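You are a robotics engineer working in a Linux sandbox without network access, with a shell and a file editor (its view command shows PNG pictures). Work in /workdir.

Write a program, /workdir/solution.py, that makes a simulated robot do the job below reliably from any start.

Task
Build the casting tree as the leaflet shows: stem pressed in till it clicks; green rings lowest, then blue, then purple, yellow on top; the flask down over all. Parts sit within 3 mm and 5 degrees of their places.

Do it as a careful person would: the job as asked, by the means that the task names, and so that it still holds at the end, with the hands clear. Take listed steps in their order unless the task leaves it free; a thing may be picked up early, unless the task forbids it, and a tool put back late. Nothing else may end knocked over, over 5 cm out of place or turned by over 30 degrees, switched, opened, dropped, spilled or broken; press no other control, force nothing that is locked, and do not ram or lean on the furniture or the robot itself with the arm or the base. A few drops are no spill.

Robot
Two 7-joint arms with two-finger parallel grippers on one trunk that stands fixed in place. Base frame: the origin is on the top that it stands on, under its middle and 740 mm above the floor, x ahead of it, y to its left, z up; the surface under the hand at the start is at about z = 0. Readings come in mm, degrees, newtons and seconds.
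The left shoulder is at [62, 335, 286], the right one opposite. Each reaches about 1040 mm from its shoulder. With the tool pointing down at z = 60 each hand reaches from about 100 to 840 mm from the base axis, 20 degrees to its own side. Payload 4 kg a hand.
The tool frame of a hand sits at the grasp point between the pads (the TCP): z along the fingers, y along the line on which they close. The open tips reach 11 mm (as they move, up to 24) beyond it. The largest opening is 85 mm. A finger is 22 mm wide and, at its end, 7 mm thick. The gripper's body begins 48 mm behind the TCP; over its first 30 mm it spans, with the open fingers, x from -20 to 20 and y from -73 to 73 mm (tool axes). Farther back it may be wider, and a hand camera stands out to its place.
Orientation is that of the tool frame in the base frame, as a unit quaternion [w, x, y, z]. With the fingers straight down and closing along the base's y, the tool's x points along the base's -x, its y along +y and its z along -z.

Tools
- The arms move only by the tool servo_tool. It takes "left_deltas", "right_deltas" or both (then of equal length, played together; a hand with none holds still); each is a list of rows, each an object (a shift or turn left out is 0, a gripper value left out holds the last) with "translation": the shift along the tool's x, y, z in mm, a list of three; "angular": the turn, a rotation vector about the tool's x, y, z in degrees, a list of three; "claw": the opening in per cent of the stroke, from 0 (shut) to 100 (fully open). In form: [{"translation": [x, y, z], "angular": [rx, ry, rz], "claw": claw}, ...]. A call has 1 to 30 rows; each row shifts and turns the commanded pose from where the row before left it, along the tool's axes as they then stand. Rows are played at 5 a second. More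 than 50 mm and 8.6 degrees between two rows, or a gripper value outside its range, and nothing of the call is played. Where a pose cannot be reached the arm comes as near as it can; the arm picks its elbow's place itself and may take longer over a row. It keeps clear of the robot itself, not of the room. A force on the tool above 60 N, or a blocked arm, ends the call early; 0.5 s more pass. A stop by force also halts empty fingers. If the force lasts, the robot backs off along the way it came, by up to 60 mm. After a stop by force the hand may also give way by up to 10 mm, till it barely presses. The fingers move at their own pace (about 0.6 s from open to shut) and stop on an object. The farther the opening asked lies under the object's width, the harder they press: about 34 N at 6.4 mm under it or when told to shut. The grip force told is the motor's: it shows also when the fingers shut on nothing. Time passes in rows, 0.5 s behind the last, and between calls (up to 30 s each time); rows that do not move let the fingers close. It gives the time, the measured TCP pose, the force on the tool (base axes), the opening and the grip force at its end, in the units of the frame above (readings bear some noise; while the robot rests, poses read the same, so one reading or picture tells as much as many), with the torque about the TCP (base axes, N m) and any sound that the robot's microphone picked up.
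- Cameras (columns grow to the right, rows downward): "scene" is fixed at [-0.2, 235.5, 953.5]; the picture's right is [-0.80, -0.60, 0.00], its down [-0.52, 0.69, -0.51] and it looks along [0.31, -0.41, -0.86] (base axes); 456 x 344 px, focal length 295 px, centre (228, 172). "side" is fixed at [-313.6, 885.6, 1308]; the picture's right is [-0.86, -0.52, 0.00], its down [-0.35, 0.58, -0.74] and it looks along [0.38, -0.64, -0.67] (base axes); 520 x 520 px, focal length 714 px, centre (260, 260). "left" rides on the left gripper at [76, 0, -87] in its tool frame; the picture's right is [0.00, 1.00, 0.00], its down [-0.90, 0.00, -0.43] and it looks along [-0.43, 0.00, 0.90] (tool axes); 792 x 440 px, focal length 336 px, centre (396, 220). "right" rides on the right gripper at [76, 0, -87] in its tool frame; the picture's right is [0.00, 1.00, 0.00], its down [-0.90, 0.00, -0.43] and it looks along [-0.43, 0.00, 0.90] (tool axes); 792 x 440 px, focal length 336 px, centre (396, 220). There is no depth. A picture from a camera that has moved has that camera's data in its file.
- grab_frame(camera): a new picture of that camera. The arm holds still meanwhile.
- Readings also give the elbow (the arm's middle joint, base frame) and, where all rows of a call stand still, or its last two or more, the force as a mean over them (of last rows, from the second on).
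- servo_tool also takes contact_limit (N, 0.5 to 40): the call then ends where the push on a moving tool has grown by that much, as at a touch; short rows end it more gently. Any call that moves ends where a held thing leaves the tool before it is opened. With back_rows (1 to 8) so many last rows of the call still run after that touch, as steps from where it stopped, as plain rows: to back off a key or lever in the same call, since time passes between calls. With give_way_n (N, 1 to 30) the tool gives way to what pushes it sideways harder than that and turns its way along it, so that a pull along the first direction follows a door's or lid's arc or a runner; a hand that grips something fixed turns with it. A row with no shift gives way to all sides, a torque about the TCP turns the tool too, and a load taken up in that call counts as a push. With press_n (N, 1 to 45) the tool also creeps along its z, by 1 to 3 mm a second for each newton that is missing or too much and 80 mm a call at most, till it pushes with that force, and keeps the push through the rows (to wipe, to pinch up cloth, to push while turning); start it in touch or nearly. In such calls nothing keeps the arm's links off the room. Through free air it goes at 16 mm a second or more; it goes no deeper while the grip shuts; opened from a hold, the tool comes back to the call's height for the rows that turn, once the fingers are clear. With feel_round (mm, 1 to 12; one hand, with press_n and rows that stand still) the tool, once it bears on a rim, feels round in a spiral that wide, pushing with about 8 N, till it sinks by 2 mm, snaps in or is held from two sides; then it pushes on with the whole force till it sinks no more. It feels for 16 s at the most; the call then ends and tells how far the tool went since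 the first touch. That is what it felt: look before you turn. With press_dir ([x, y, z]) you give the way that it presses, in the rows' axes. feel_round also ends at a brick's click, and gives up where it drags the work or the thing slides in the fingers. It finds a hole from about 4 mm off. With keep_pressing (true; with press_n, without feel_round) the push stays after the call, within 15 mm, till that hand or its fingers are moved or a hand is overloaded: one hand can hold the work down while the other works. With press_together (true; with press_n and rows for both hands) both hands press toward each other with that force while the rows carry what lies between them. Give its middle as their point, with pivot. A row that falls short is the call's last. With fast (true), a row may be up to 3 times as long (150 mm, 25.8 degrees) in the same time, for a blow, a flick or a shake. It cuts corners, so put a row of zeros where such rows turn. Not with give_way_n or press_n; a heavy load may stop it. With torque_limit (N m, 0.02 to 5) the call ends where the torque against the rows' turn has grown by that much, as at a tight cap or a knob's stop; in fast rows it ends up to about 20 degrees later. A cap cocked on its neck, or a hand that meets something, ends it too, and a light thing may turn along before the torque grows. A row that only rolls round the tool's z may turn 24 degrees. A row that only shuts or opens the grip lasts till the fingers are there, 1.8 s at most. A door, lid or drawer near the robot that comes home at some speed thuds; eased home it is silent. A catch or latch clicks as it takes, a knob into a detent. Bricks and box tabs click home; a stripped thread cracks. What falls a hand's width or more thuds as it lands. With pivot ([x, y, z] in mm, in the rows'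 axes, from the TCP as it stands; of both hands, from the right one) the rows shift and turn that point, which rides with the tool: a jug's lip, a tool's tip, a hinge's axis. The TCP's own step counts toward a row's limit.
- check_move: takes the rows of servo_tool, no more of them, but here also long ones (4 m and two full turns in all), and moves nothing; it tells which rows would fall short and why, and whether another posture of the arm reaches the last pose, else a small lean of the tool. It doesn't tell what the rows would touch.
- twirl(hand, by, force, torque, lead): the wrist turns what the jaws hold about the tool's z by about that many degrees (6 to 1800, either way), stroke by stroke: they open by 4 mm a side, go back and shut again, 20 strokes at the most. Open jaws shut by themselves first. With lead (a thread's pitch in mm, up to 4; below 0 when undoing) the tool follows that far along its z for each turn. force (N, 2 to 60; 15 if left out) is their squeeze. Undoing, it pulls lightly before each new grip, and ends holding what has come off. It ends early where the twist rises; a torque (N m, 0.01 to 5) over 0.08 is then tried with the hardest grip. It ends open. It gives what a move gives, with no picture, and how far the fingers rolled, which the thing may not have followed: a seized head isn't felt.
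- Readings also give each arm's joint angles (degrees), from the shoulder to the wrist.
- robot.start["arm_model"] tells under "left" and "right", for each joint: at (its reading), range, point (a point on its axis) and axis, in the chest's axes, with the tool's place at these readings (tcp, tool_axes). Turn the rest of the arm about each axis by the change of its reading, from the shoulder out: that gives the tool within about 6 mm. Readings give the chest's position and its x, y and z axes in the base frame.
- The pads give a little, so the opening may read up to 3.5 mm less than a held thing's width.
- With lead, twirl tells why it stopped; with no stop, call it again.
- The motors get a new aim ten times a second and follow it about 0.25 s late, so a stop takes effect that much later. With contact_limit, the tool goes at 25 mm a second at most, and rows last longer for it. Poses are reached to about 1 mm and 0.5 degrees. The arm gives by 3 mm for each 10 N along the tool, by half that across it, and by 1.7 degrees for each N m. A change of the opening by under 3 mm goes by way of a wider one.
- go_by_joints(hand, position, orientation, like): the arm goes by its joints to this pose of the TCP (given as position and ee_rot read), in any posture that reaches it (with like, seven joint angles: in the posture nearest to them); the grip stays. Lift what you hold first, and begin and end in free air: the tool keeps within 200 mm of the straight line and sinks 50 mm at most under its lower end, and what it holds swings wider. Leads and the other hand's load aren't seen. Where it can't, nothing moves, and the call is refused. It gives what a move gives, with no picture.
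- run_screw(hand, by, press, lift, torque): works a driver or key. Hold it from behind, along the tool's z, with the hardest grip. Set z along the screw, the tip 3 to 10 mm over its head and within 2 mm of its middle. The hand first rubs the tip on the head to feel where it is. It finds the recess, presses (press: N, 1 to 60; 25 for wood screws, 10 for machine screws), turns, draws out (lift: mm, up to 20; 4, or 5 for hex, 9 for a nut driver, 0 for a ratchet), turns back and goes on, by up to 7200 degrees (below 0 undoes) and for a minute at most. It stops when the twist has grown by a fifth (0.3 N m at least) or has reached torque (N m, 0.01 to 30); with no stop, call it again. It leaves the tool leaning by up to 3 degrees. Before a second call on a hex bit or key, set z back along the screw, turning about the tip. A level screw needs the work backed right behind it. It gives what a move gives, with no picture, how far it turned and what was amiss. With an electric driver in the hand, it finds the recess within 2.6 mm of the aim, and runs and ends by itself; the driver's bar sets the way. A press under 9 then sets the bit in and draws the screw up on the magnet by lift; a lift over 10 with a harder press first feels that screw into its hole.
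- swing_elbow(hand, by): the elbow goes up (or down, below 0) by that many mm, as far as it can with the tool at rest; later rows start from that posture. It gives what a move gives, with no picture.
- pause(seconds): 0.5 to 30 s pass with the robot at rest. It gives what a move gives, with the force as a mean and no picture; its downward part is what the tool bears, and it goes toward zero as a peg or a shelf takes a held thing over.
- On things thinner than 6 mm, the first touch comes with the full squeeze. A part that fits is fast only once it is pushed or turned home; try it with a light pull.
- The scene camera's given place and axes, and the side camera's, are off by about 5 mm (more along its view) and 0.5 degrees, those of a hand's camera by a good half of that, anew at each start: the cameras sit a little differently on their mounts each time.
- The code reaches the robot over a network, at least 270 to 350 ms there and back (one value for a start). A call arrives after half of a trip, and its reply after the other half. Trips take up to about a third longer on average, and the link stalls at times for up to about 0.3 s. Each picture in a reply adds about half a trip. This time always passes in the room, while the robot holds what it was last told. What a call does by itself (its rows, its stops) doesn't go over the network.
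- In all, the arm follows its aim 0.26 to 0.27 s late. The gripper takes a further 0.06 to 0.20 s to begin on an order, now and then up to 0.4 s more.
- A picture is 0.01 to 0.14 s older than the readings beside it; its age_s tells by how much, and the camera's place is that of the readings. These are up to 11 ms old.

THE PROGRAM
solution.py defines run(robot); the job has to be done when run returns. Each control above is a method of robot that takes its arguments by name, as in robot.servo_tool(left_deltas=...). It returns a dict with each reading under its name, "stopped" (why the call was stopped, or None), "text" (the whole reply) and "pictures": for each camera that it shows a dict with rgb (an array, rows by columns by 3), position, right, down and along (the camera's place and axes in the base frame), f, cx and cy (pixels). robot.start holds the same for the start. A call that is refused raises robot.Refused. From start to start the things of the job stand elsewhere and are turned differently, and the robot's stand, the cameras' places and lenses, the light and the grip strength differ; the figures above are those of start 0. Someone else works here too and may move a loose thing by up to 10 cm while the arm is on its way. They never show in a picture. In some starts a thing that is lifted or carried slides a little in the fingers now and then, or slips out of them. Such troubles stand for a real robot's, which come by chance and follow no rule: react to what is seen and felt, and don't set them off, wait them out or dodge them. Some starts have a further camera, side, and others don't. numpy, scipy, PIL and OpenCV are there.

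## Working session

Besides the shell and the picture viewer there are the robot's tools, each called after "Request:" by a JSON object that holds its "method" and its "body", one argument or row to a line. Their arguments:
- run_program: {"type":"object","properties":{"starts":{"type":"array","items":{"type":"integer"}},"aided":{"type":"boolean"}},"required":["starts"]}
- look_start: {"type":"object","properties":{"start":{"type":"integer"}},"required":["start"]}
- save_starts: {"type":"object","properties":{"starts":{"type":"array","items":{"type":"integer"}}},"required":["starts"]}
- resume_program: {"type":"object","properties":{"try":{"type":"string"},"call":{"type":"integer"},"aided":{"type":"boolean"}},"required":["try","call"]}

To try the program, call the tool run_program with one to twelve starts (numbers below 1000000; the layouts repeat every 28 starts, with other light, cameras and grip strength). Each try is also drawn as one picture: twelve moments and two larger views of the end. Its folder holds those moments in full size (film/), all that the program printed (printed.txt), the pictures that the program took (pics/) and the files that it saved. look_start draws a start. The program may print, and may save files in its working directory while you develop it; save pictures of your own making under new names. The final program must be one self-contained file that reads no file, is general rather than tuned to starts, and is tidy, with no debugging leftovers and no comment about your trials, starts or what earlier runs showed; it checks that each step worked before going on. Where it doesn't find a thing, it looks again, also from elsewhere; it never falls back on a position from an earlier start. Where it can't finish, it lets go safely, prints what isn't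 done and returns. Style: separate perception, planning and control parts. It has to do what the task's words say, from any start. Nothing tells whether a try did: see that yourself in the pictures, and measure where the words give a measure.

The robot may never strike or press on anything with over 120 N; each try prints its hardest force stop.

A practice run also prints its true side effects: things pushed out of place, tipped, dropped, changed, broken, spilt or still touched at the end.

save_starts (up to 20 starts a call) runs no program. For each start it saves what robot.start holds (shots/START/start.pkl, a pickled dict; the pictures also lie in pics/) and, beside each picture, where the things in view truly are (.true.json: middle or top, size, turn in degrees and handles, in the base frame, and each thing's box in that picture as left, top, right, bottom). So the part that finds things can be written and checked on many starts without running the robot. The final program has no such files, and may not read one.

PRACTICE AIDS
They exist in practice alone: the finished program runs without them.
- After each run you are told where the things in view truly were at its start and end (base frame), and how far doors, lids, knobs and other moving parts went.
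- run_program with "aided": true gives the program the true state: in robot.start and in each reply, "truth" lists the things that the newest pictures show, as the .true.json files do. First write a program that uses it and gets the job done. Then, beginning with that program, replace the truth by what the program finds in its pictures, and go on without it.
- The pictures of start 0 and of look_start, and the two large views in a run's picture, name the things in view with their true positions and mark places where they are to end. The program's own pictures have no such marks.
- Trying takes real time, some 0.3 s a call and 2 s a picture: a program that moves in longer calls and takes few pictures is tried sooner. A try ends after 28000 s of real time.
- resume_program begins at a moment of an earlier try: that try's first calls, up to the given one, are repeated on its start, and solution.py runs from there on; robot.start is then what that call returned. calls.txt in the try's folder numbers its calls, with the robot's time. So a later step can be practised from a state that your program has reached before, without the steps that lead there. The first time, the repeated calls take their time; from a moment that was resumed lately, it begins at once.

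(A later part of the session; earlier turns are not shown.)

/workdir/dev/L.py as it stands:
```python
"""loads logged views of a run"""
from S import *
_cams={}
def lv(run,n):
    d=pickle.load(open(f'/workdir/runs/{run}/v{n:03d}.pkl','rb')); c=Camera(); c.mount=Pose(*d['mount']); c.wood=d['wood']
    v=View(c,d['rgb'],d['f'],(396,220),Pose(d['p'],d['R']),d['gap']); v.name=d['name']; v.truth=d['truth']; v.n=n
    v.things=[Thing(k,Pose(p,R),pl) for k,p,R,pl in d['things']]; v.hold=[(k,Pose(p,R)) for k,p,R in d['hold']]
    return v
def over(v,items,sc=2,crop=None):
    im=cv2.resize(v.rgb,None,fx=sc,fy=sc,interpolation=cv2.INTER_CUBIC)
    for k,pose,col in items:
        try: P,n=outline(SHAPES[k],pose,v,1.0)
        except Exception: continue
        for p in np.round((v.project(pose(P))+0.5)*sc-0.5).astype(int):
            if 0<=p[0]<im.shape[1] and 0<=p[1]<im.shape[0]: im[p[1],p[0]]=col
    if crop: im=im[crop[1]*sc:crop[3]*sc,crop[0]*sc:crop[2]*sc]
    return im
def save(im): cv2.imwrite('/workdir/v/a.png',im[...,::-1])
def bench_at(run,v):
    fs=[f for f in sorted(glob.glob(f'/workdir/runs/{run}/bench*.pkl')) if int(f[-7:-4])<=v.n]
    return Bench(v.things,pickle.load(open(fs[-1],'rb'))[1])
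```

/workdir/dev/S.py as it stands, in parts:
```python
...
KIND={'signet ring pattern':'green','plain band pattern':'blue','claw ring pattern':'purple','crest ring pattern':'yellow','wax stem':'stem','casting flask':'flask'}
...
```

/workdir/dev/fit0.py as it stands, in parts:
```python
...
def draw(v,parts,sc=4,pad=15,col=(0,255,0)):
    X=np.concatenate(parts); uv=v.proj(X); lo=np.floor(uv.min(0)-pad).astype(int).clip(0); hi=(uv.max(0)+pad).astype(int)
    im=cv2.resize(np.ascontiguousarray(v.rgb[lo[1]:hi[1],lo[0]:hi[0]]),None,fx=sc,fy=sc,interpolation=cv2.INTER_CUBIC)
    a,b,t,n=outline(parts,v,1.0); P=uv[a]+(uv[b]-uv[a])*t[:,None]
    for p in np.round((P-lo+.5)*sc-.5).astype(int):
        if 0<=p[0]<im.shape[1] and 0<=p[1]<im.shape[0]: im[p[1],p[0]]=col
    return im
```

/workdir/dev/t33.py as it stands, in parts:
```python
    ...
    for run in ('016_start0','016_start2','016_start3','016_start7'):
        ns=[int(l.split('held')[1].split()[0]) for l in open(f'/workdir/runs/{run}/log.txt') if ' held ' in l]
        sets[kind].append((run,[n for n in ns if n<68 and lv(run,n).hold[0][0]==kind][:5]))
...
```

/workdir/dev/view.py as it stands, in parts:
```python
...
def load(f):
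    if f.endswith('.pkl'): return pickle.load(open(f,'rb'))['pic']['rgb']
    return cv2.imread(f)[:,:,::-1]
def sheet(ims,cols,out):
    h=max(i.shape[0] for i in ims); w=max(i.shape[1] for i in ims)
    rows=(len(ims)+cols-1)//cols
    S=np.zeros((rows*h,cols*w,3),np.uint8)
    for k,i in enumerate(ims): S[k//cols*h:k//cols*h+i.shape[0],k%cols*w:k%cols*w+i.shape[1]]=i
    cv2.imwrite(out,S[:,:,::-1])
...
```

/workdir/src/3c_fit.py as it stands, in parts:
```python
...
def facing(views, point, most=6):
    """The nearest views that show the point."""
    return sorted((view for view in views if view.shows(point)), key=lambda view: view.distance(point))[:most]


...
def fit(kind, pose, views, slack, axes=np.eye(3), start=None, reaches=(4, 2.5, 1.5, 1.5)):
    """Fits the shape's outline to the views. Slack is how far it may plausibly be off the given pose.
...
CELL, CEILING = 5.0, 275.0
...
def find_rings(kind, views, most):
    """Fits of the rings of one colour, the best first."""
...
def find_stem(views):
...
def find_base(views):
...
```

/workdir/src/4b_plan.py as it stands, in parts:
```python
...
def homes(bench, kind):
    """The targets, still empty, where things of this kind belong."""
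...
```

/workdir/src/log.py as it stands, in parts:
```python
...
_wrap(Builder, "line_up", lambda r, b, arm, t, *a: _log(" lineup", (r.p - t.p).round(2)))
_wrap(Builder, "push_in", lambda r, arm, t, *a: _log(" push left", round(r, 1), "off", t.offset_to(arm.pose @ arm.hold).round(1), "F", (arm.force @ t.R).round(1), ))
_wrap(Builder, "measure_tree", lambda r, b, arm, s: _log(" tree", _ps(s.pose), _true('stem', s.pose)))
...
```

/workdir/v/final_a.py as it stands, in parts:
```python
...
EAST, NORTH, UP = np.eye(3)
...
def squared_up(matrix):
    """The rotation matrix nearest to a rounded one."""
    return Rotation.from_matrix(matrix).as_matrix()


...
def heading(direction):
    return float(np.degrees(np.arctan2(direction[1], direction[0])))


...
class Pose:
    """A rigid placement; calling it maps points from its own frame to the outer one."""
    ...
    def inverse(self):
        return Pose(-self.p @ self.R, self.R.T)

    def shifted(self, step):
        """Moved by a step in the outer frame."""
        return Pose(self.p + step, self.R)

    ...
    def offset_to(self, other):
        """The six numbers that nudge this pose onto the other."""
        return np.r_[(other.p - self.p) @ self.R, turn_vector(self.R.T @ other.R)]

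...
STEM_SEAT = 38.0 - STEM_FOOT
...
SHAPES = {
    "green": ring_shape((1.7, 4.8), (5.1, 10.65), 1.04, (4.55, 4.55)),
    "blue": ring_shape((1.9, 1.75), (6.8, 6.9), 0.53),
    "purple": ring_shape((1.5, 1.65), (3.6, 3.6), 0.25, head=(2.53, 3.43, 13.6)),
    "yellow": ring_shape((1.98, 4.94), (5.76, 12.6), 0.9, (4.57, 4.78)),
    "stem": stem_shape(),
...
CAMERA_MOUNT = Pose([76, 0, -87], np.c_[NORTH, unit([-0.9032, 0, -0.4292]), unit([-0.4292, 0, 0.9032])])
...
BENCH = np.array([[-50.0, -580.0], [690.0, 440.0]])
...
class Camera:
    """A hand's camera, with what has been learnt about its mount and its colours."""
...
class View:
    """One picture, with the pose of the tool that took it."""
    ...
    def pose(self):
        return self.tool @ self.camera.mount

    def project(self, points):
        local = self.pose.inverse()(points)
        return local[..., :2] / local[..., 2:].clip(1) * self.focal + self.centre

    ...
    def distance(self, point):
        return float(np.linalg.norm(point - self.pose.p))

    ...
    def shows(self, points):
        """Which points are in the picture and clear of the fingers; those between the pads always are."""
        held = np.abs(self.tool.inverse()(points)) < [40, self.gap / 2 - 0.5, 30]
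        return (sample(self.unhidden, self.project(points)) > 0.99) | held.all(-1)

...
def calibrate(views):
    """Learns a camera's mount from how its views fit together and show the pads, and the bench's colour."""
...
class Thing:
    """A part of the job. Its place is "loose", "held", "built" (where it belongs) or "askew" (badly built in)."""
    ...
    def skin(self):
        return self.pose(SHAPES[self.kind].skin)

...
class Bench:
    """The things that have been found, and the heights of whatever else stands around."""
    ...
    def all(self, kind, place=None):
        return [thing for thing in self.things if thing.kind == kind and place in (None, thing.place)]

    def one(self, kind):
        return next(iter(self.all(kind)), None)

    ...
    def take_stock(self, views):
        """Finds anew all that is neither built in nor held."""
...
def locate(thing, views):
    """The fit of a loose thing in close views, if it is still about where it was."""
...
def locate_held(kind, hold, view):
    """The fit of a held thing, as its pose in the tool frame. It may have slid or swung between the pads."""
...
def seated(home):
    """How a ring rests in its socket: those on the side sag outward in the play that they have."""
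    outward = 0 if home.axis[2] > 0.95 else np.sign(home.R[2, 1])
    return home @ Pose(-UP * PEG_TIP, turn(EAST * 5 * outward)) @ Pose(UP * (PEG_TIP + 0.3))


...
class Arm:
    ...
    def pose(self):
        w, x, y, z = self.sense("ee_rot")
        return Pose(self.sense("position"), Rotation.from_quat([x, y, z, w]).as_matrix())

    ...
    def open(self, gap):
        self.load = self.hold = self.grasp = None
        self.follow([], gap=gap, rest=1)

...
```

```bash
cd /workdir/dev; export OMP_NUM_THREADS=1 OPENBLAS_NUM_THREADS=1; cat > P.py <<'E'
"""loads the pictures of a run without logger"""
from L import *
import json
def pics(run):
    fs=sorted((f for f in glob.glob(f'/workdir/runs/{run}/pics/*.json') if not os.path.basename(f).startswith('000_')),key=lambda f:int(os.path.basename(f).split('_')[0]))
    cams={n:Camera() for n in('left','right')}
    def get(i,gap=85.):
        f=fs[i]; d=json.load(open(f)); n=f[:-5].split('_')[-1]
        tool=Pose(d['position'],squared_up(np.c_[d['right'],d['down'],d['along']]))@CAMERA_MOUNT.inverse()
        v=View(cams[n],cv2.imread(f[:-4]+'png')[...,::-1].copy(),d['f'],(d['cx'],d['cy']),tool,gap); v.name=n; v.n=int(os.path.basename(f).split('_')[0]); return v
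    first=[get(i) for i in range(12)]
    for n in cams: calibrate([v for v in first if v.name==n])
    return get,len(fs)
E
cat > t60.py <<'E'
from P import *
get,n=pics('023_start302')
V=[get(i) for i in range(n-12,n)]
b=Bench(); b0=Bench(); b0.take_stock([get(i) for i in range(12)])
base=b0.one('base'); b.things=[base,Thing('stem',base.pose@Pose(UP*STEM_SEAT),'built')]
for k in('green','blue'):
    for h,_ in homes(b,k): b.things.append(Thing(k,seated(h),'built'))
for h,_ in homes(b,'purple'):
    if np.linalg.norm(h.p[:2]-[328,-79])>12: b.things.append(Thing('purple',seated(h),'built'))
b.take_stock(V)
for t in b.things:
    if t.place=='loose': print(t.kind,t.pose.p,t.pose.axis,t.skin[:,2].min())
pickle.dump(([(t.kind,t.pose.p,t.pose.R,t.place) for t in b.things],b.heights),open('b302.pkl','wb'))
r=b.all('purple','loose')[0]
sheet([draw(v,SHAPES['purple'],r.pose,pad=25,size=300) for v in facing(V,r.pose.p)],3,'/workdir/v/a.png') if 0 else save(np.hstack([draw(v,SHAPES['purple'],r.pose,pad=25,size=300) for v in facing(V,r.pose.p,4)]))
c=np.round((r.pose.p[:2]-BENCH[0])/CELL).astype(int); print(b.heights[c[0]-12:c[0]+13,c[1]-12:c[1]+13].astype(int))
E
python3 t60.py; cat t9.py | head -20
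```

```text
purple [ 271.09 -238.66   17.24] [0.93 0.36 0.04] 14.272524373764297
yellow [479.96 440.52   0.92] [ 0.02 -0.92  0.39] -12.591042458400405
flask [ 435.3  -276.23  151.32] [-0.  0.  1.] -0.6779022864599824
[[ 24  30  30  30  36  36  36  42  42  42  48  48  48  54  54  54  54  48  42  36  30  30  24   0   0]
 [ 30  30  30  36  36  42  42  42  42  48  48  48  54  54  54  54  54  48  42  42  36  30  24   0   0]
 [ 36  36  36  36  42  42  42  48  48  48  54  54  54  60  60  60  60  54  48  42  42  30  30  24   0]
 [ 42  42  48  48  48  48  48  48  48  54  54  54  60  60  60  60  60  54  54  48  42  36  30  30   0]
 [ 48  48  54  54  54  54  54  54  54  54  60  60  60  66  66  66  66  60  54  48  42  42  30  30   0]
 [ 54  54  60  60  66  66  66  60  60  14  14  14  66  66  66  66  66  66  60  54  48  42   0   0   0]
 [ 54  60  60  66  66  72  72  78  78  14  14  14  14  72  72  72  72  66  60  54  48  42   0   0   0]
 [ 60  66  66  72  72  78  78  84  14  14  14  14  14  72  72  78  78  72  66  54   0   0   0   0   0]
 [ 60  66  66  72  78  78  84  84  90  14  14  14  14  78  78  78  78  72  66   0   0   0   0   0   0]
 [ 66  66  78  78  78  84  90  90  96  14 102 102 102  14  14  84  78  72   0   0   0   0   0   0   0]
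 [ 72  72  78  78  84  90  90  96 102 102 102 102 102 102  14  14   0   0   0   0   0   0   0   0   0]
 [ 78  78  78  90  90  90  96  96 102 108 108 108 108 102  14   0   0   0   0   0   0   0   0   0   0]
 [ 84  84  90  90  90  96 102 102 108 108 108 108 108  14   0   0   0   0   0   0   0   0   0   0   0]
 [ 84  90  90  96 102 102 108 108 108 108 108  14  14   0   0   0   0   0   0   0   0   0   0   0   0]
 [ 90  96  96 102 102 108 108 108 108 102  14  14  14   0   0   0   0   0   0   0   0   0   0   0   0]
 [ 90  96  96 102 108 108 108 108  84   6   6   0   0   0   0   0   0   0   0   0   0   0   0   0   0]
 [ 84  90  96 102 108 108 108  96   0   0   0   0   0   0   0   0   0   0   0   0   0   0   0   0   0]
 [ 66  84  84  96 102 102   0   0   0   0   0   0   0   0   0   0   0   0   0   0   0   0   0   0   0]
 [ 60  66  72  72  72   0   0   0   0   0   0   0   0   0   0   0   0   0   0   0   0   0   0   0   0]
 [ 60  66  66   0   0   0   0   0   0   0   0   0   0   0   0   0   0   0   0   0   0   0   0   0   0]
 [ 54  54   0   0   0   0   0   0   0   0   0   0   0   0   0   0   0   0   0   0   0   0   0   0   0]
 [  0   0   0   0   0   0   0   0   0   0   0   0   0   0   0   0   0   0   0   0   0   0   0   0   0]
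 [  0   0   0   0   0   0   0   0   0   0   0   0   0   0   0   0   0   0   0   0   0   0   0   0   0]
 [  0   0   0   0   0   0   0   0   0   0   0   0   0   0   0   0   0   0   0   0   0   0   0   0   0]
 [  0   0   0   0   0   0   0   0   0   0   0   0   0   0   0   0   0   0   0   0   0   0   0   0   0]]
from S import *
class FakeArm:
    def __init__(s,st,n): s.name=n; s.side=1 if n=='left' else -1; s.chain=Chain(st['arm_model'][n],st['chest position']); s.busy=False
def bench_of(s):
    V,T,st=survey(s); fn=f'/workdir/dev/bench{s}.pkl'; b=Bench()
    if os.path.exists(fn):
        th,b.heights=pickle.load(open(fn,'rb')); b.things=[Thing(k,Pose(p,R),pl) for k,p,R,pl in th]
    else:
        b.take_stock(V); pickle.dump(([(t.kind,t.pose.p,t.pose.R,t.place) for t in b.things],b.heights),open(fn,'wb'))
    return b,st
def lean(h): return round(np.degrees(np.arctan2(-h.axis[0],-h.axis[2])))
if __name__=='__main__':
  for s in map(int,sys.argv[1:]):
    b,st=bench_of(s); arms=[FakeArm(st,n) for n in('left','right')]; t0=time.time(); print(s,'missing',b.missing(),end=' ')
    base=b.one('base').pose; tree=base@Pose(UP*STEM_SEAT)
    for kind in list(COUNTS)[1:]:
        tg={'stem':[tree],'flask':[base@Pose(UP*186)]}.get(kind) or [tree@m@Pose(UP*20) for m in socket_mouths(kind)]
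        print('\n  ',kind,end=' ')
        for th in b.all(kind):
            p=plan_transfer(b,th,[(t,0) for t in tg],arms)
```

View /workdir/v/a.png

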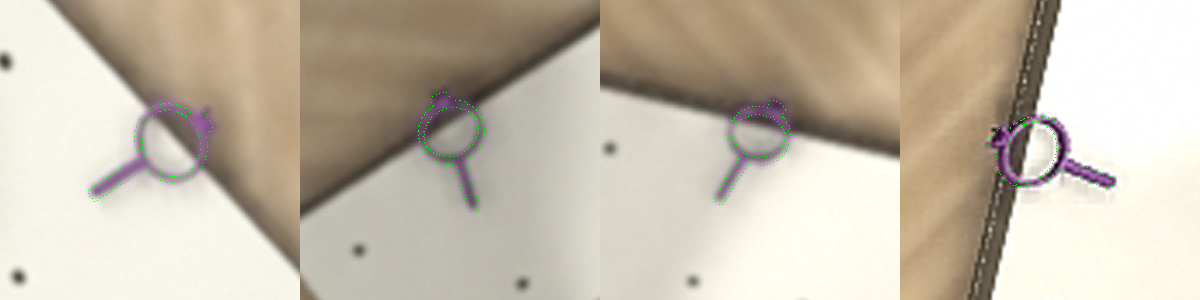

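```bash
cd /workdir/dev; export OMP_NUM_THREADS=1 OPENBLAS_NUM_THREADS=1; cat > t61.py <<'E'
from P import *
get,n=pics('023_start302')
V=[get(i) for i in range(n-12,n)]
F=find_rings('yellow',V,1)
for f in F: print(f.pose.p,f.quality,len(facing(V,f.pose.p)))
save(np.vstack([np.hstack([draw(v,SHAPES['yellow'],f.pose,pad=45,size=300) for v in (facing(V,f.pose.p,4)*4)[:4]]) for f in F[:2]]))
E
python3 t61.py
cat > t62.py <<'E'
from L import *
import re
for r in sorted(glob.glob('/workdir/runs/02[12]_*')):
    th,_=pickle.load(open(sorted(glob.glob(r+'/bench*.pkl'))[0],'rb'))
    by=[heading(R[:,0]) for k,p,R,pl in th if k=='base'][0]
    L=open(r+'/log.txt').read().split('\n'); i=[k for k,l in enumerate(L) if ' tree ' in l]
    if not i: continue
    pl=[l for l in L[:i[0]] if 'push left' in l][-1]
    print(r[-12:],'base %.1f'%((by+45)%90-45),re.findall(r'yaw\S+',L[i[0]]),pl[pl.index('off'):])
E
python3 t62.py
```

```text
[479.96 440.52   0.92] 0.4015748031496063 2
[ 420.93 -401.13    5.29] 0.3633879781420765 6
[483.36 365.1    5.73] 0.21428571428571427 3
[ 567.53 -248.17   35.45] 0.11962616822429907 6
021_start114 base -0.2 ['yaw-90.2', 'yaw-90'] off [-0.2 -0.4  0.1  0.4 -0.2 -0.3] F [-0.6 -0.4 -2.9]
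021_start120 base 0.3 ['yaw-89.5', 'yaw-179'] off [-0.4 -0.1  0.8  0.1  0.1  0.3] F [-0.  -0.1  0.4]
021_start122 base 0.3 ['yaw90.7', 'yaw90'] off [-0.1  0.5  1.3 -0.3 -0.2  0.2] F [ 0.8  1.  -0.1]
021_start123 base 0.0 ['yaw90.3', 'yaw-180'] off [ 0.3  0.4  1.4 -0.3  0.2  0. ] F [-0.3 -0.4 -2.8]
021_start124 base 0.2 ['yaw-179.3', 'yaw1'] off [-0.1 -0.1  0.1  0.1 -0.1  0.1] F [ 0.8 -1.2 -0.9]
021_start127 base 0.3 ['yaw-90.4', 'yaw-90'] off [-0.3 -0.5 -0.1  0.1  0.2 -0.2] F [0.3 0.1 0.3]
021_start128 base 0.1 ['yaw-0.0', 'yaw90'] off [-0.2  0.1  0.6 -0.4 -0.  -0.4] F [0.4 0.2 0.3]
021_start129 base -0.0 ['yaw-0.5', 'yaw0'] off [-0.2 -0.   0.4 -0.   0.1 -0.3] F [0.2 0.3 5.4]
021_start131 base 0.5 ['yaw90.0', 'yaw90'] off [ 0.   0.3  0.9 -0.2  0.1 -0.3] F [-0.2 -0.3  0.3]
021_start132 base -0.0 ['yaw-0.2', 'yaw-90'] off [-0.2  0.   0.4  0.  -0.2 -0.1] F [ 0.3 -2.4 -0.4]
021_start133 base 0.1 ['yaw-89.4', 'yaw90'] off [ 0.1 -0.1  0.5  0.4  0.1 -0. ] F [ 1.3  2.4 -3.3]
s/021_start9 base 0.1 ['yaw-179.6', 'yaw0'] off [ 0.2  0.6  1.1 -0.1 -0.2  0.1] F [-0.1 -0.   0.3]
022_start134 base -0.2 ['yaw-0.1', 'yaw-90'] off [ 0.  -0.1  0.9 -0.1 -0.3  0.3] F [-0.1  0.2 -0. ]
022_start136 base -0.2 ['yaw0.1', 'yaw180'] off [-0.1  0.2  0.6  0.2  0.3  0.3] F [-2.4 -1.8  0.4]
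022_start137 base 0.1 ['yaw90.2', 'yaw-180'] off [-0.1  0.1  0.9  0.2 -0.3  0.5] F [ 2.6  0.5 -2.5]
022_start138 base -0.2 ['yaw89.8', 'yaw-1'] off [-0.4  0.1  0.9  0.1 -0.2 -0.5] F [-3.   2.3  0.9]
```

View /workdir/v/a.png

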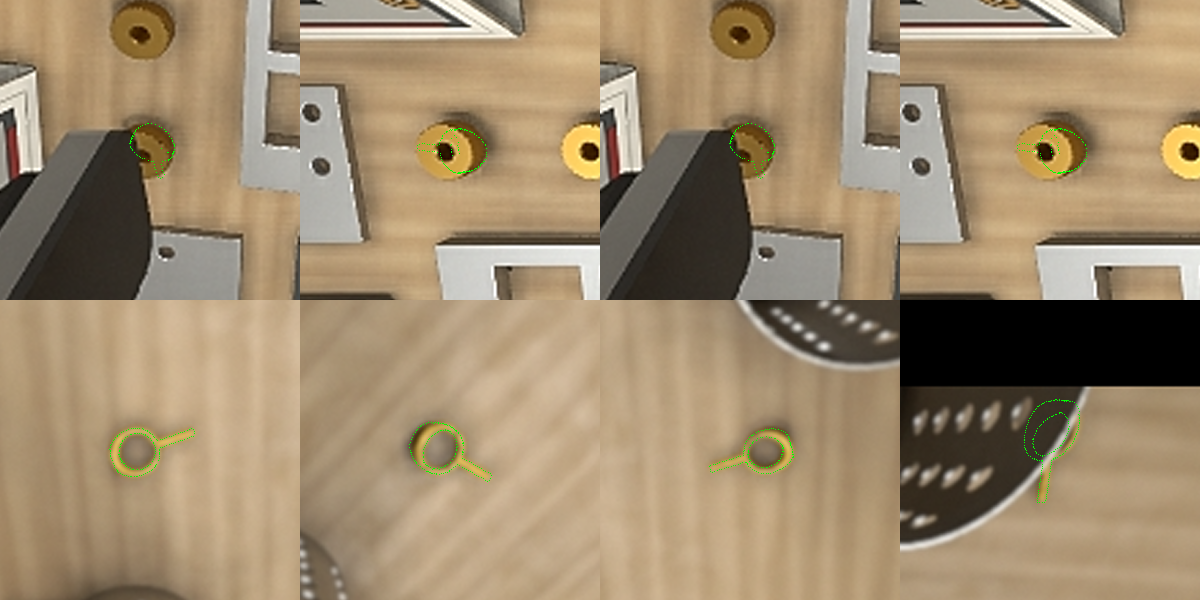

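```bash
cd /workdir/dev; export OMP_NUM_THREADS=1 OPENBLAS_NUM_THREADS=1; cat > t63.py <<'E'
from P import *
for s in sys.argv[1:]:
    get,n=pics('023_start'+s); V=[get(i) for i in range(12)]
    base=find_base(V)[0]; print(s,'base',base.pose.p,'yaw %.1f'%((heading(base.pose.R[:,0])+45)%90-45),'q%.2f'%base.quality,base.doubt)
    tree=base.pose@Pose(UP*STEM_SEAT)
    out=[]
    for i in range(12,n):
        v=get(i,31.)
        if v.distance(tree.p)<260 and v.shows(tree.p-UP*30):
            f=fit('stem',tree,[v],np.array([1,1,.5,.5,.5,4]))
            if f.quality>0.35: out.append('%d:%.1f(%.2f)'%(i,(heading(f.pose.R[:,0])+45)%90-45,f.quality))
    print(' '.join(out[:26]))
E
python3 t63.py 286 283 285 307; grep -h " tree " /workdir/runs/01[89]_*/log.txt /workdir/runs/020_*/log.txt | cut -c15-150
```

```text
286 base [349.29 -49.55  -2.58] yaw 0.1 q0.84 [0.06 0.06 0.14 0.01 0.01 0.22]
16:-3.4(0.87) 17:-3.1(0.90) 18:-3.3(0.88) 21:-3.4(0.94) 22:-3.4(0.95) 25:-3.4(0.96) 26:-3.4(0.95) 29:-3.6(0.87) 30:-3.5(0.86) 33:-3.5(0.96) 34:-3.5(0.95) 37:-3.4(0.92) 38:-3.4(0.86) 41:-3.5(0.91) 42:-3.4(0.83) 45:-3.5(0.87) 46:-3.5(0.81) 49:-3.5(0.84) 50:-3.5(0.75) 53:-3.5(0.78) 54:-3.4(0.65) 57:-3.3(0.68) 58:-3.2(0.66) 59:-3.3(0.57) 62:-3.4(0.69) 63:-3.3(0.64)
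283 base [348.32 -49.27  -1.77] yaw 0.0 q0.86 [0.06 0.06 0.14 0.01 0.01 0.19]
15:1.7(0.88) 16:2.1(0.91) 17:1.5(0.87) 20:1.6(0.94) 21:1.6(0.89) 24:1.7(0.95) 25:1.7(0.94) 28:1.8(0.93) 29:1.8(0.95) 32:1.7(0.95) 33:1.8(0.92) 36:1.7(0.93) 37:1.6(0.85) 40:1.6(0.89) 41:1.7(0.82) 44:1.7(0.86) 45:1.7(0.79) 48:1.6(0.82) 49:1.7(0.79) 52:1.7(0.74) 53:1.6(0.66) 56:1.7(0.73) 57:1.7(0.65) 60:1.7(0.69) 61:1.6(0.63) 64:1.7(0.65)
285 base [349.17 -48.92  -1.91] yaw -0.4 q0.68 [0.07 0.07 0.15 0.01 0.01 0.23]
15:1.9(0.59) 16:2.9(0.77) 17:1.4(0.81) 20:2.0(0.90) 21:2.1(0.86) 24:1.9(0.92) 25:1.9(0.94) 28:1.9(0.87) 29:1.8(0.83) 32:2.0(0.94) 33:2.0(0.91) 36:2.0(0.89) 37:2.0(0.83) 40:1.9(0.85) 41:1.9(0.77) 44:2.0(0.80) 45:2.0(0.83) 46:2.0(0.75) 49:1.8(0.77) 50:1.9(0.75) 53:2.0(0.74) 54:1.8(0.66) 57:1.9(0.65) 58:1.8(0.63) 59:2.1(0.57) 62:1.9(0.69)
307 base [349.    50.8   -2.61] yaw 0.0 q0.79 [0.06 0.07 0.14 0.01 0.01 0.19]
15:1.1(0.82) 16:1.3(0.81) 17:0.3(0.88) 20:0.9(0.89) 21:1.7(0.90) 24:1.8(0.90) 25:1.8(0.88) 28:1.7(0.90) 29:1.7(0.80) 32:1.8(0.95) 33:1.7(0.83) 36:1.7(0.91) 37:1.7(0.83) 40:1.7(0.89) 41:1.9(0.80) 44:1.7(0.85) 45:1.8(0.84) 46:1.8(0.78) 49:1.7(0.79) 50:1.8(0.78) 53:1.7(0.60) 54:1.8(0.57) 58:1.8(0.71) 59:1.8(0.65) 63:1.8(0.66) 64:1.6(0.56)
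  tree [ 348.9 -150.   147.6] ax[ 0. -0.  1.] yaw89.8 TRUE d[-0.3  0.   0.1] yaw-90 tilt0 (mine 0.2)
  tree [348.9 -50.  147.6] ax[ 0. -0.  1.] yaw-178.5 TRUE d[-0.1  0.1  0.1] yaw-88 tilt0 (mine 0.1)
  tree [349.  -50.  147.4] ax[ 0. -0.  1.] yaw-91.5 TRUE d[-0.1  0.  -0.1] yaw-91 tilt0 (mine 0.1)
  tree [348.9  50.  147.5] ax[ 0. -0.  1.] yaw179.7 TRUE d[-0.1  0.1 -0. ] yaw0 tilt0 (mine 0.1)
  tree [249.  -49.8 147.4] ax[0. 0. 1.] yaw90.2 TRUE d[-0.1  0.1 -0.1] yaw0 tilt0 (mine 0.1)
  tree [299.1   0.2 147.6] ax[ 0. -0.  1.] yaw179.7 TRUE d[0.  0.3 0.1] yaw90 tilt0 (mine 0.0)
  tree [348.9 -49.8 147.8] ax[ 0. -0.  1.] yaw-179.9 TRUE d[-0.1  0.3  0.3] yaw0 tilt0 (mine 0.1)
  tree [348.9 -50.  147. ] ax[0. 0. 1.] yaw90.5 TRUE d[-0.2 -0.  -0.5] yaw91 tilt0 (mine 0.1)
  tree [349.2 -49.9 147.5] ax[0. 0. 1.] yaw-178.9 TRUE d[ 0.1 -0.  -0. ] yaw-179 tilt0 (mine 0.2)
  tree [349.  -49.8 147.4] ax[0. 0. 1.] yaw-179.9 TRUE d[-0.1  0.1 -0.1] yaw90 tilt0 (mine 0.1)
  tree [298.9   0.  147. ] ax[ 0. -0.  1.] yaw90.0 TRUE d[-0.1  0.1 -0.5] yaw91 tilt0 (mine 0.0)
  tree [299.1 -49.9 147.4] ax[-0. -0.  1.] yaw90.1 TRUE d[ 0.2  0.1 -0.1] yaw-90 tilt0 (mine 0.1)
  tree [349.1 -49.8 147.6] ax[0. 0. 1.] yaw-178.6 TRUE d[0.  0.1 0.1] yaw-88 tilt0 (mine 0.1)
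  tree [349.1  50.1 147.1] ax[ 0. -0.  1.] yaw179.2 TRUE d[-0.   0.1 -0.4] yaw-1 tilt0 (mine 0.2)
  tree [349.  -50.  147.5] ax[0. 0. 1.] yaw179.5 TRUE d[-0.  -0.1 -0. ] yaw89 tilt0 (mine 0.1)
```

```bash
cd /workdir/dev; export OMP_NUM_THREADS=1 OPENBLAS_NUM_THREADS=1; cat > t64.py <<'E'
from P import *
ims=[]
for s in sys.argv[1:]:
    get,n=pics('023_start'+s); V=[get(i) for i in range(12)]
    st=find_stem(V)[0]; print(s,'stem',st.pose.p,'yaw %.1f'%heading(st.pose.R[:,0]),st.quality)
    v=get(12,24.); f=locate(Thing('stem',st.pose),[v]); print(' close',f.pose.p,'yaw %.1f'%heading(f.pose.R[:,0]),'q%.2f'%f.quality,f.doubt,'tool',v.tool.p,v.tool.axis,heading(v.tool.R[:,1]))
    hold=v.tool.shifted(v.tool.axis*45).inverse()@f.pose
    row=[draw(v,SHAPES['stem'],f.pose,size=300)]
    for i in (13,14,15):
        v=get(i,9.5); g=locate_held('stem',hold,v); P=v.tool@g.pose
        print('  ',i,v.n,'q%.2f'%g.quality,hold.offset_to(g.pose),'at',P.p,'yaw %.1f'%heading(P.R[:,0]),g.doubt,'tool yaw %.1f'%heading(v.tool.R[:,1]))
        row.append(draw(v,SHAPES['stem'],P,size=300))
    ims.append(np.hstack(row))
save(np.vstack(ims))
E
python3 t64.py 286 283 285; sed -n 85,125p ../runs/023_start286/calls.txt | tr '\n' ';'
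```

```text
286 stem [507.27 179.57 108.17] yaw -5.4 0.9541511771995044
 close [507.51 179.93 108.17] yaw -5.7 q0.97 [0.2  0.17 0.45 0.14 0.15 0.32] tool [507.86 180.09 169.66] [ 0.01 -0.01 -1.  ] 129.81058139685604
   13 113 q0.96 [ 0.63 -0.03 -1.08 -0.14 -0.47 -0.57] at [507.25 180.   138.14] yaw -6.3 [0.43 0.11 0.61 0.11 0.18 0.29] tool yaw 129.7
   14 122 q0.91 [ 0.56  0.03 -1.06 -0.14 -0.57 -1.36] at [348.25 -50.81 178.19] yaw -0.6 [0.47 0.12 0.66 0.11 0.18 0.31] tool yaw 136.2
   15 137 q0.95 [ 0.7   0.09 -1.14 -0.13 -0.48 -2.79] at [348.49 -49.36 180.38] yaw -1.6 [0.47 0.11 0.66 0.11 0.18 0.32] tool yaw 136.7
283 stem [312.2   27.67 109.12] yaw 46.3 0.9051186017478152
 close [311.25  28.03 109.05] yaw 46.5 q0.97 [0.25 0.09 0.46 0.12 0.18 0.36] tool [310.47  29.43 170.71] [ 0.01  0.   -1.  ] 91.33427647228048
   13 108 q0.83 [ 0.93  0.47 -0.24  0.51 -0.83  0.92] at [311.12  27.26 138.19] yaw 47.5 [0.53 0.15 0.82 0.13 0.21 0.35] tool yaw 91.4
   14 117 q0.75 [ 1.1   0.22 -0.32  0.72 -0.64  1.78] at [349.47 -49.53 181.76] yaw 91.2 [0.57 0.15 0.9  0.13 0.22 0.41] tool yaw 134.3
   15 135 q0.28 [ 1.57 -1.43  1.44  3.67  1.26  4.99] at [318.5  -50.96 197.82] yaw 51.3 [0.77 0.21 1.25 0.21 0.49 0.63] tool yaw 90.3
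285 stem [417.04  23.29 108.35] yaw 65.1 0.8390646492434664
 close [417.4   23.63 108.32] yaw 65.1 q0.95 [0.24 0.12 0.46 0.12 0.17 0.34] tool [416.98  22.98 171.38] [ 0.  0. -1.] 110.37971601621918
   13 111 q0.95 [ 0.23 -0.58 -1.38  0.23 -0.09 -0.05] at [417.96  22.61 136.47] yaw 65.1 [0.43 0.1  0.64 0.11 0.18 0.3 ] tool yaw 110.4
   14 120 q0.75 [ 0.08 -0.11  0.24  0.17  0.23 -0.23] at [349.28 -50.08 182.12] yaw 89.5 [0.56 0.15 0.93 0.13 0.2  0.35] tool yaw 135.0
   15 140 q0.24 [ 1.06 -0.99  0.98  3.07  2.81  1.68] at [323.08 -49.37 196.2 ] yaw 47.3 [0.84 0.26 1.29 0.23 0.57 0.86] tool yaw 90.4
85 151.2 s pause;86 153.5 s servo_tool;87 154.9 s pause;88 156.4 s servo_tool;89 158.8 s servo_tool;90 160.2 s pause;91 161.6 s pause;92 162.0 s grab_frame;93 162.7 s check_move;94 166.9 s servo_tool;95 168.3 s pause;96 173.6 s servo_tool;97 174.9 s servo_tool;98 176.5 s pause;99 176.8 s grab_frame;100 178.6 s servo_tool;101 180.0 s pause;102 181.4 s servo_tool;103 182.8 s pause;104 184.1 s servo_tool;105 185.4 s pause;106 188.2 s servo_tool;107 189.7 s pause;108 192.0 s servo_tool;109 193.7 s servo_tool;110 195.2 s pause;111 196.6 s pause;112 197.1 s grab_frame;113 199.1 s servo_tool;114 200.5 s pause;115 201.9 s pause;116 203.3 s servo_tool;117 204.8 s pause;118 206.2 s servo_tool;119 207.5 s pause;120 212.4 s servo_tool;121 213.8 s pause;122 215.1 s servo_tool;123 217.0 s servo_tool;124 218.9 s servo_tool;125 219.4 s check_move;
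```

View /workdir/v/a.png

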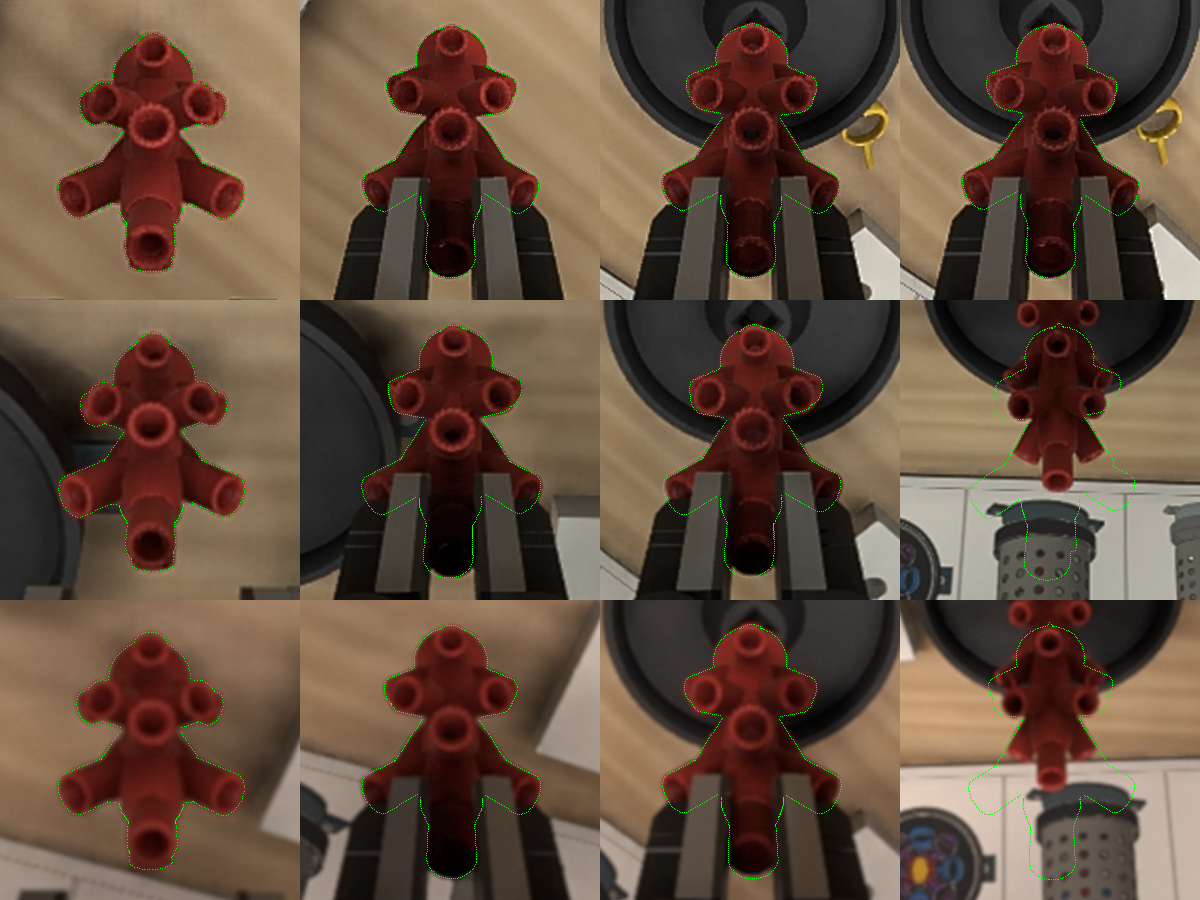

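```bash
cd /workdir/dev; export OMP_NUM_THREADS=1 OPENBLAS_NUM_THREADS=1; cat > t65.py <<'E'
from L import *
CASES=[('022_start134','green',(242,121,37)),('022_start136','blue',(228,194,23)),('022_start137','green',(169,55,15)),('022_start138','yellow',(29,-65,19))]
def last_views(run,k=40):
    n=len(glob.glob(f'/workdir/runs/{run}/v*.pkl')); return [lv(run,i) for i in range(n-k+1,n+1)]
def crop(v,p,mm=45,size=250):
    c=v.project(np.array(p,float)); h=mm*v.focal/v.distance(np.array(p,float)); sc=size/2/h
    return cv2.warpAffine(v.rgb,np.array([[sc,0,-(c[0]-h)*sc],[0,sc,-(c[1]-h)*sc]],float),(size,size),flags=cv2.INTER_CUBIC)
if __name__=='__main__':
    rows=[]
    for run,k,p in CASES:
        V=last_views(run); F=facing(V,np.array(p,float),12); F=[F[0]]+F[-8::2]
        rows.append(np.hstack([crop(v,p) for v in F]))
        print(run,[ (t['centre'],t['yaw'],t['tilt']) for v in V[-12:] for t in v.truth if KIND.get(t['name'])==k and np.linalg.norm(np.array(t['centre'])-p)<9][:1])
    save(np.vstack(rows))
    print([t for t in V[0].truth if 'block' in t['name']][:2])
E
python3 t65.py
```

```text
022_start134 [([242.0, 121.0, 37.0], -176.0, 177)]
022_start136 [([228.0, 194.0, 23.0], -85.0, 71)]
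022_start137 [([169.0, 55.0, 15.0], -98.0, 112)]
022_start138 [([29.0, -65.0, 19.0], 112.0, 136)]
[]
```

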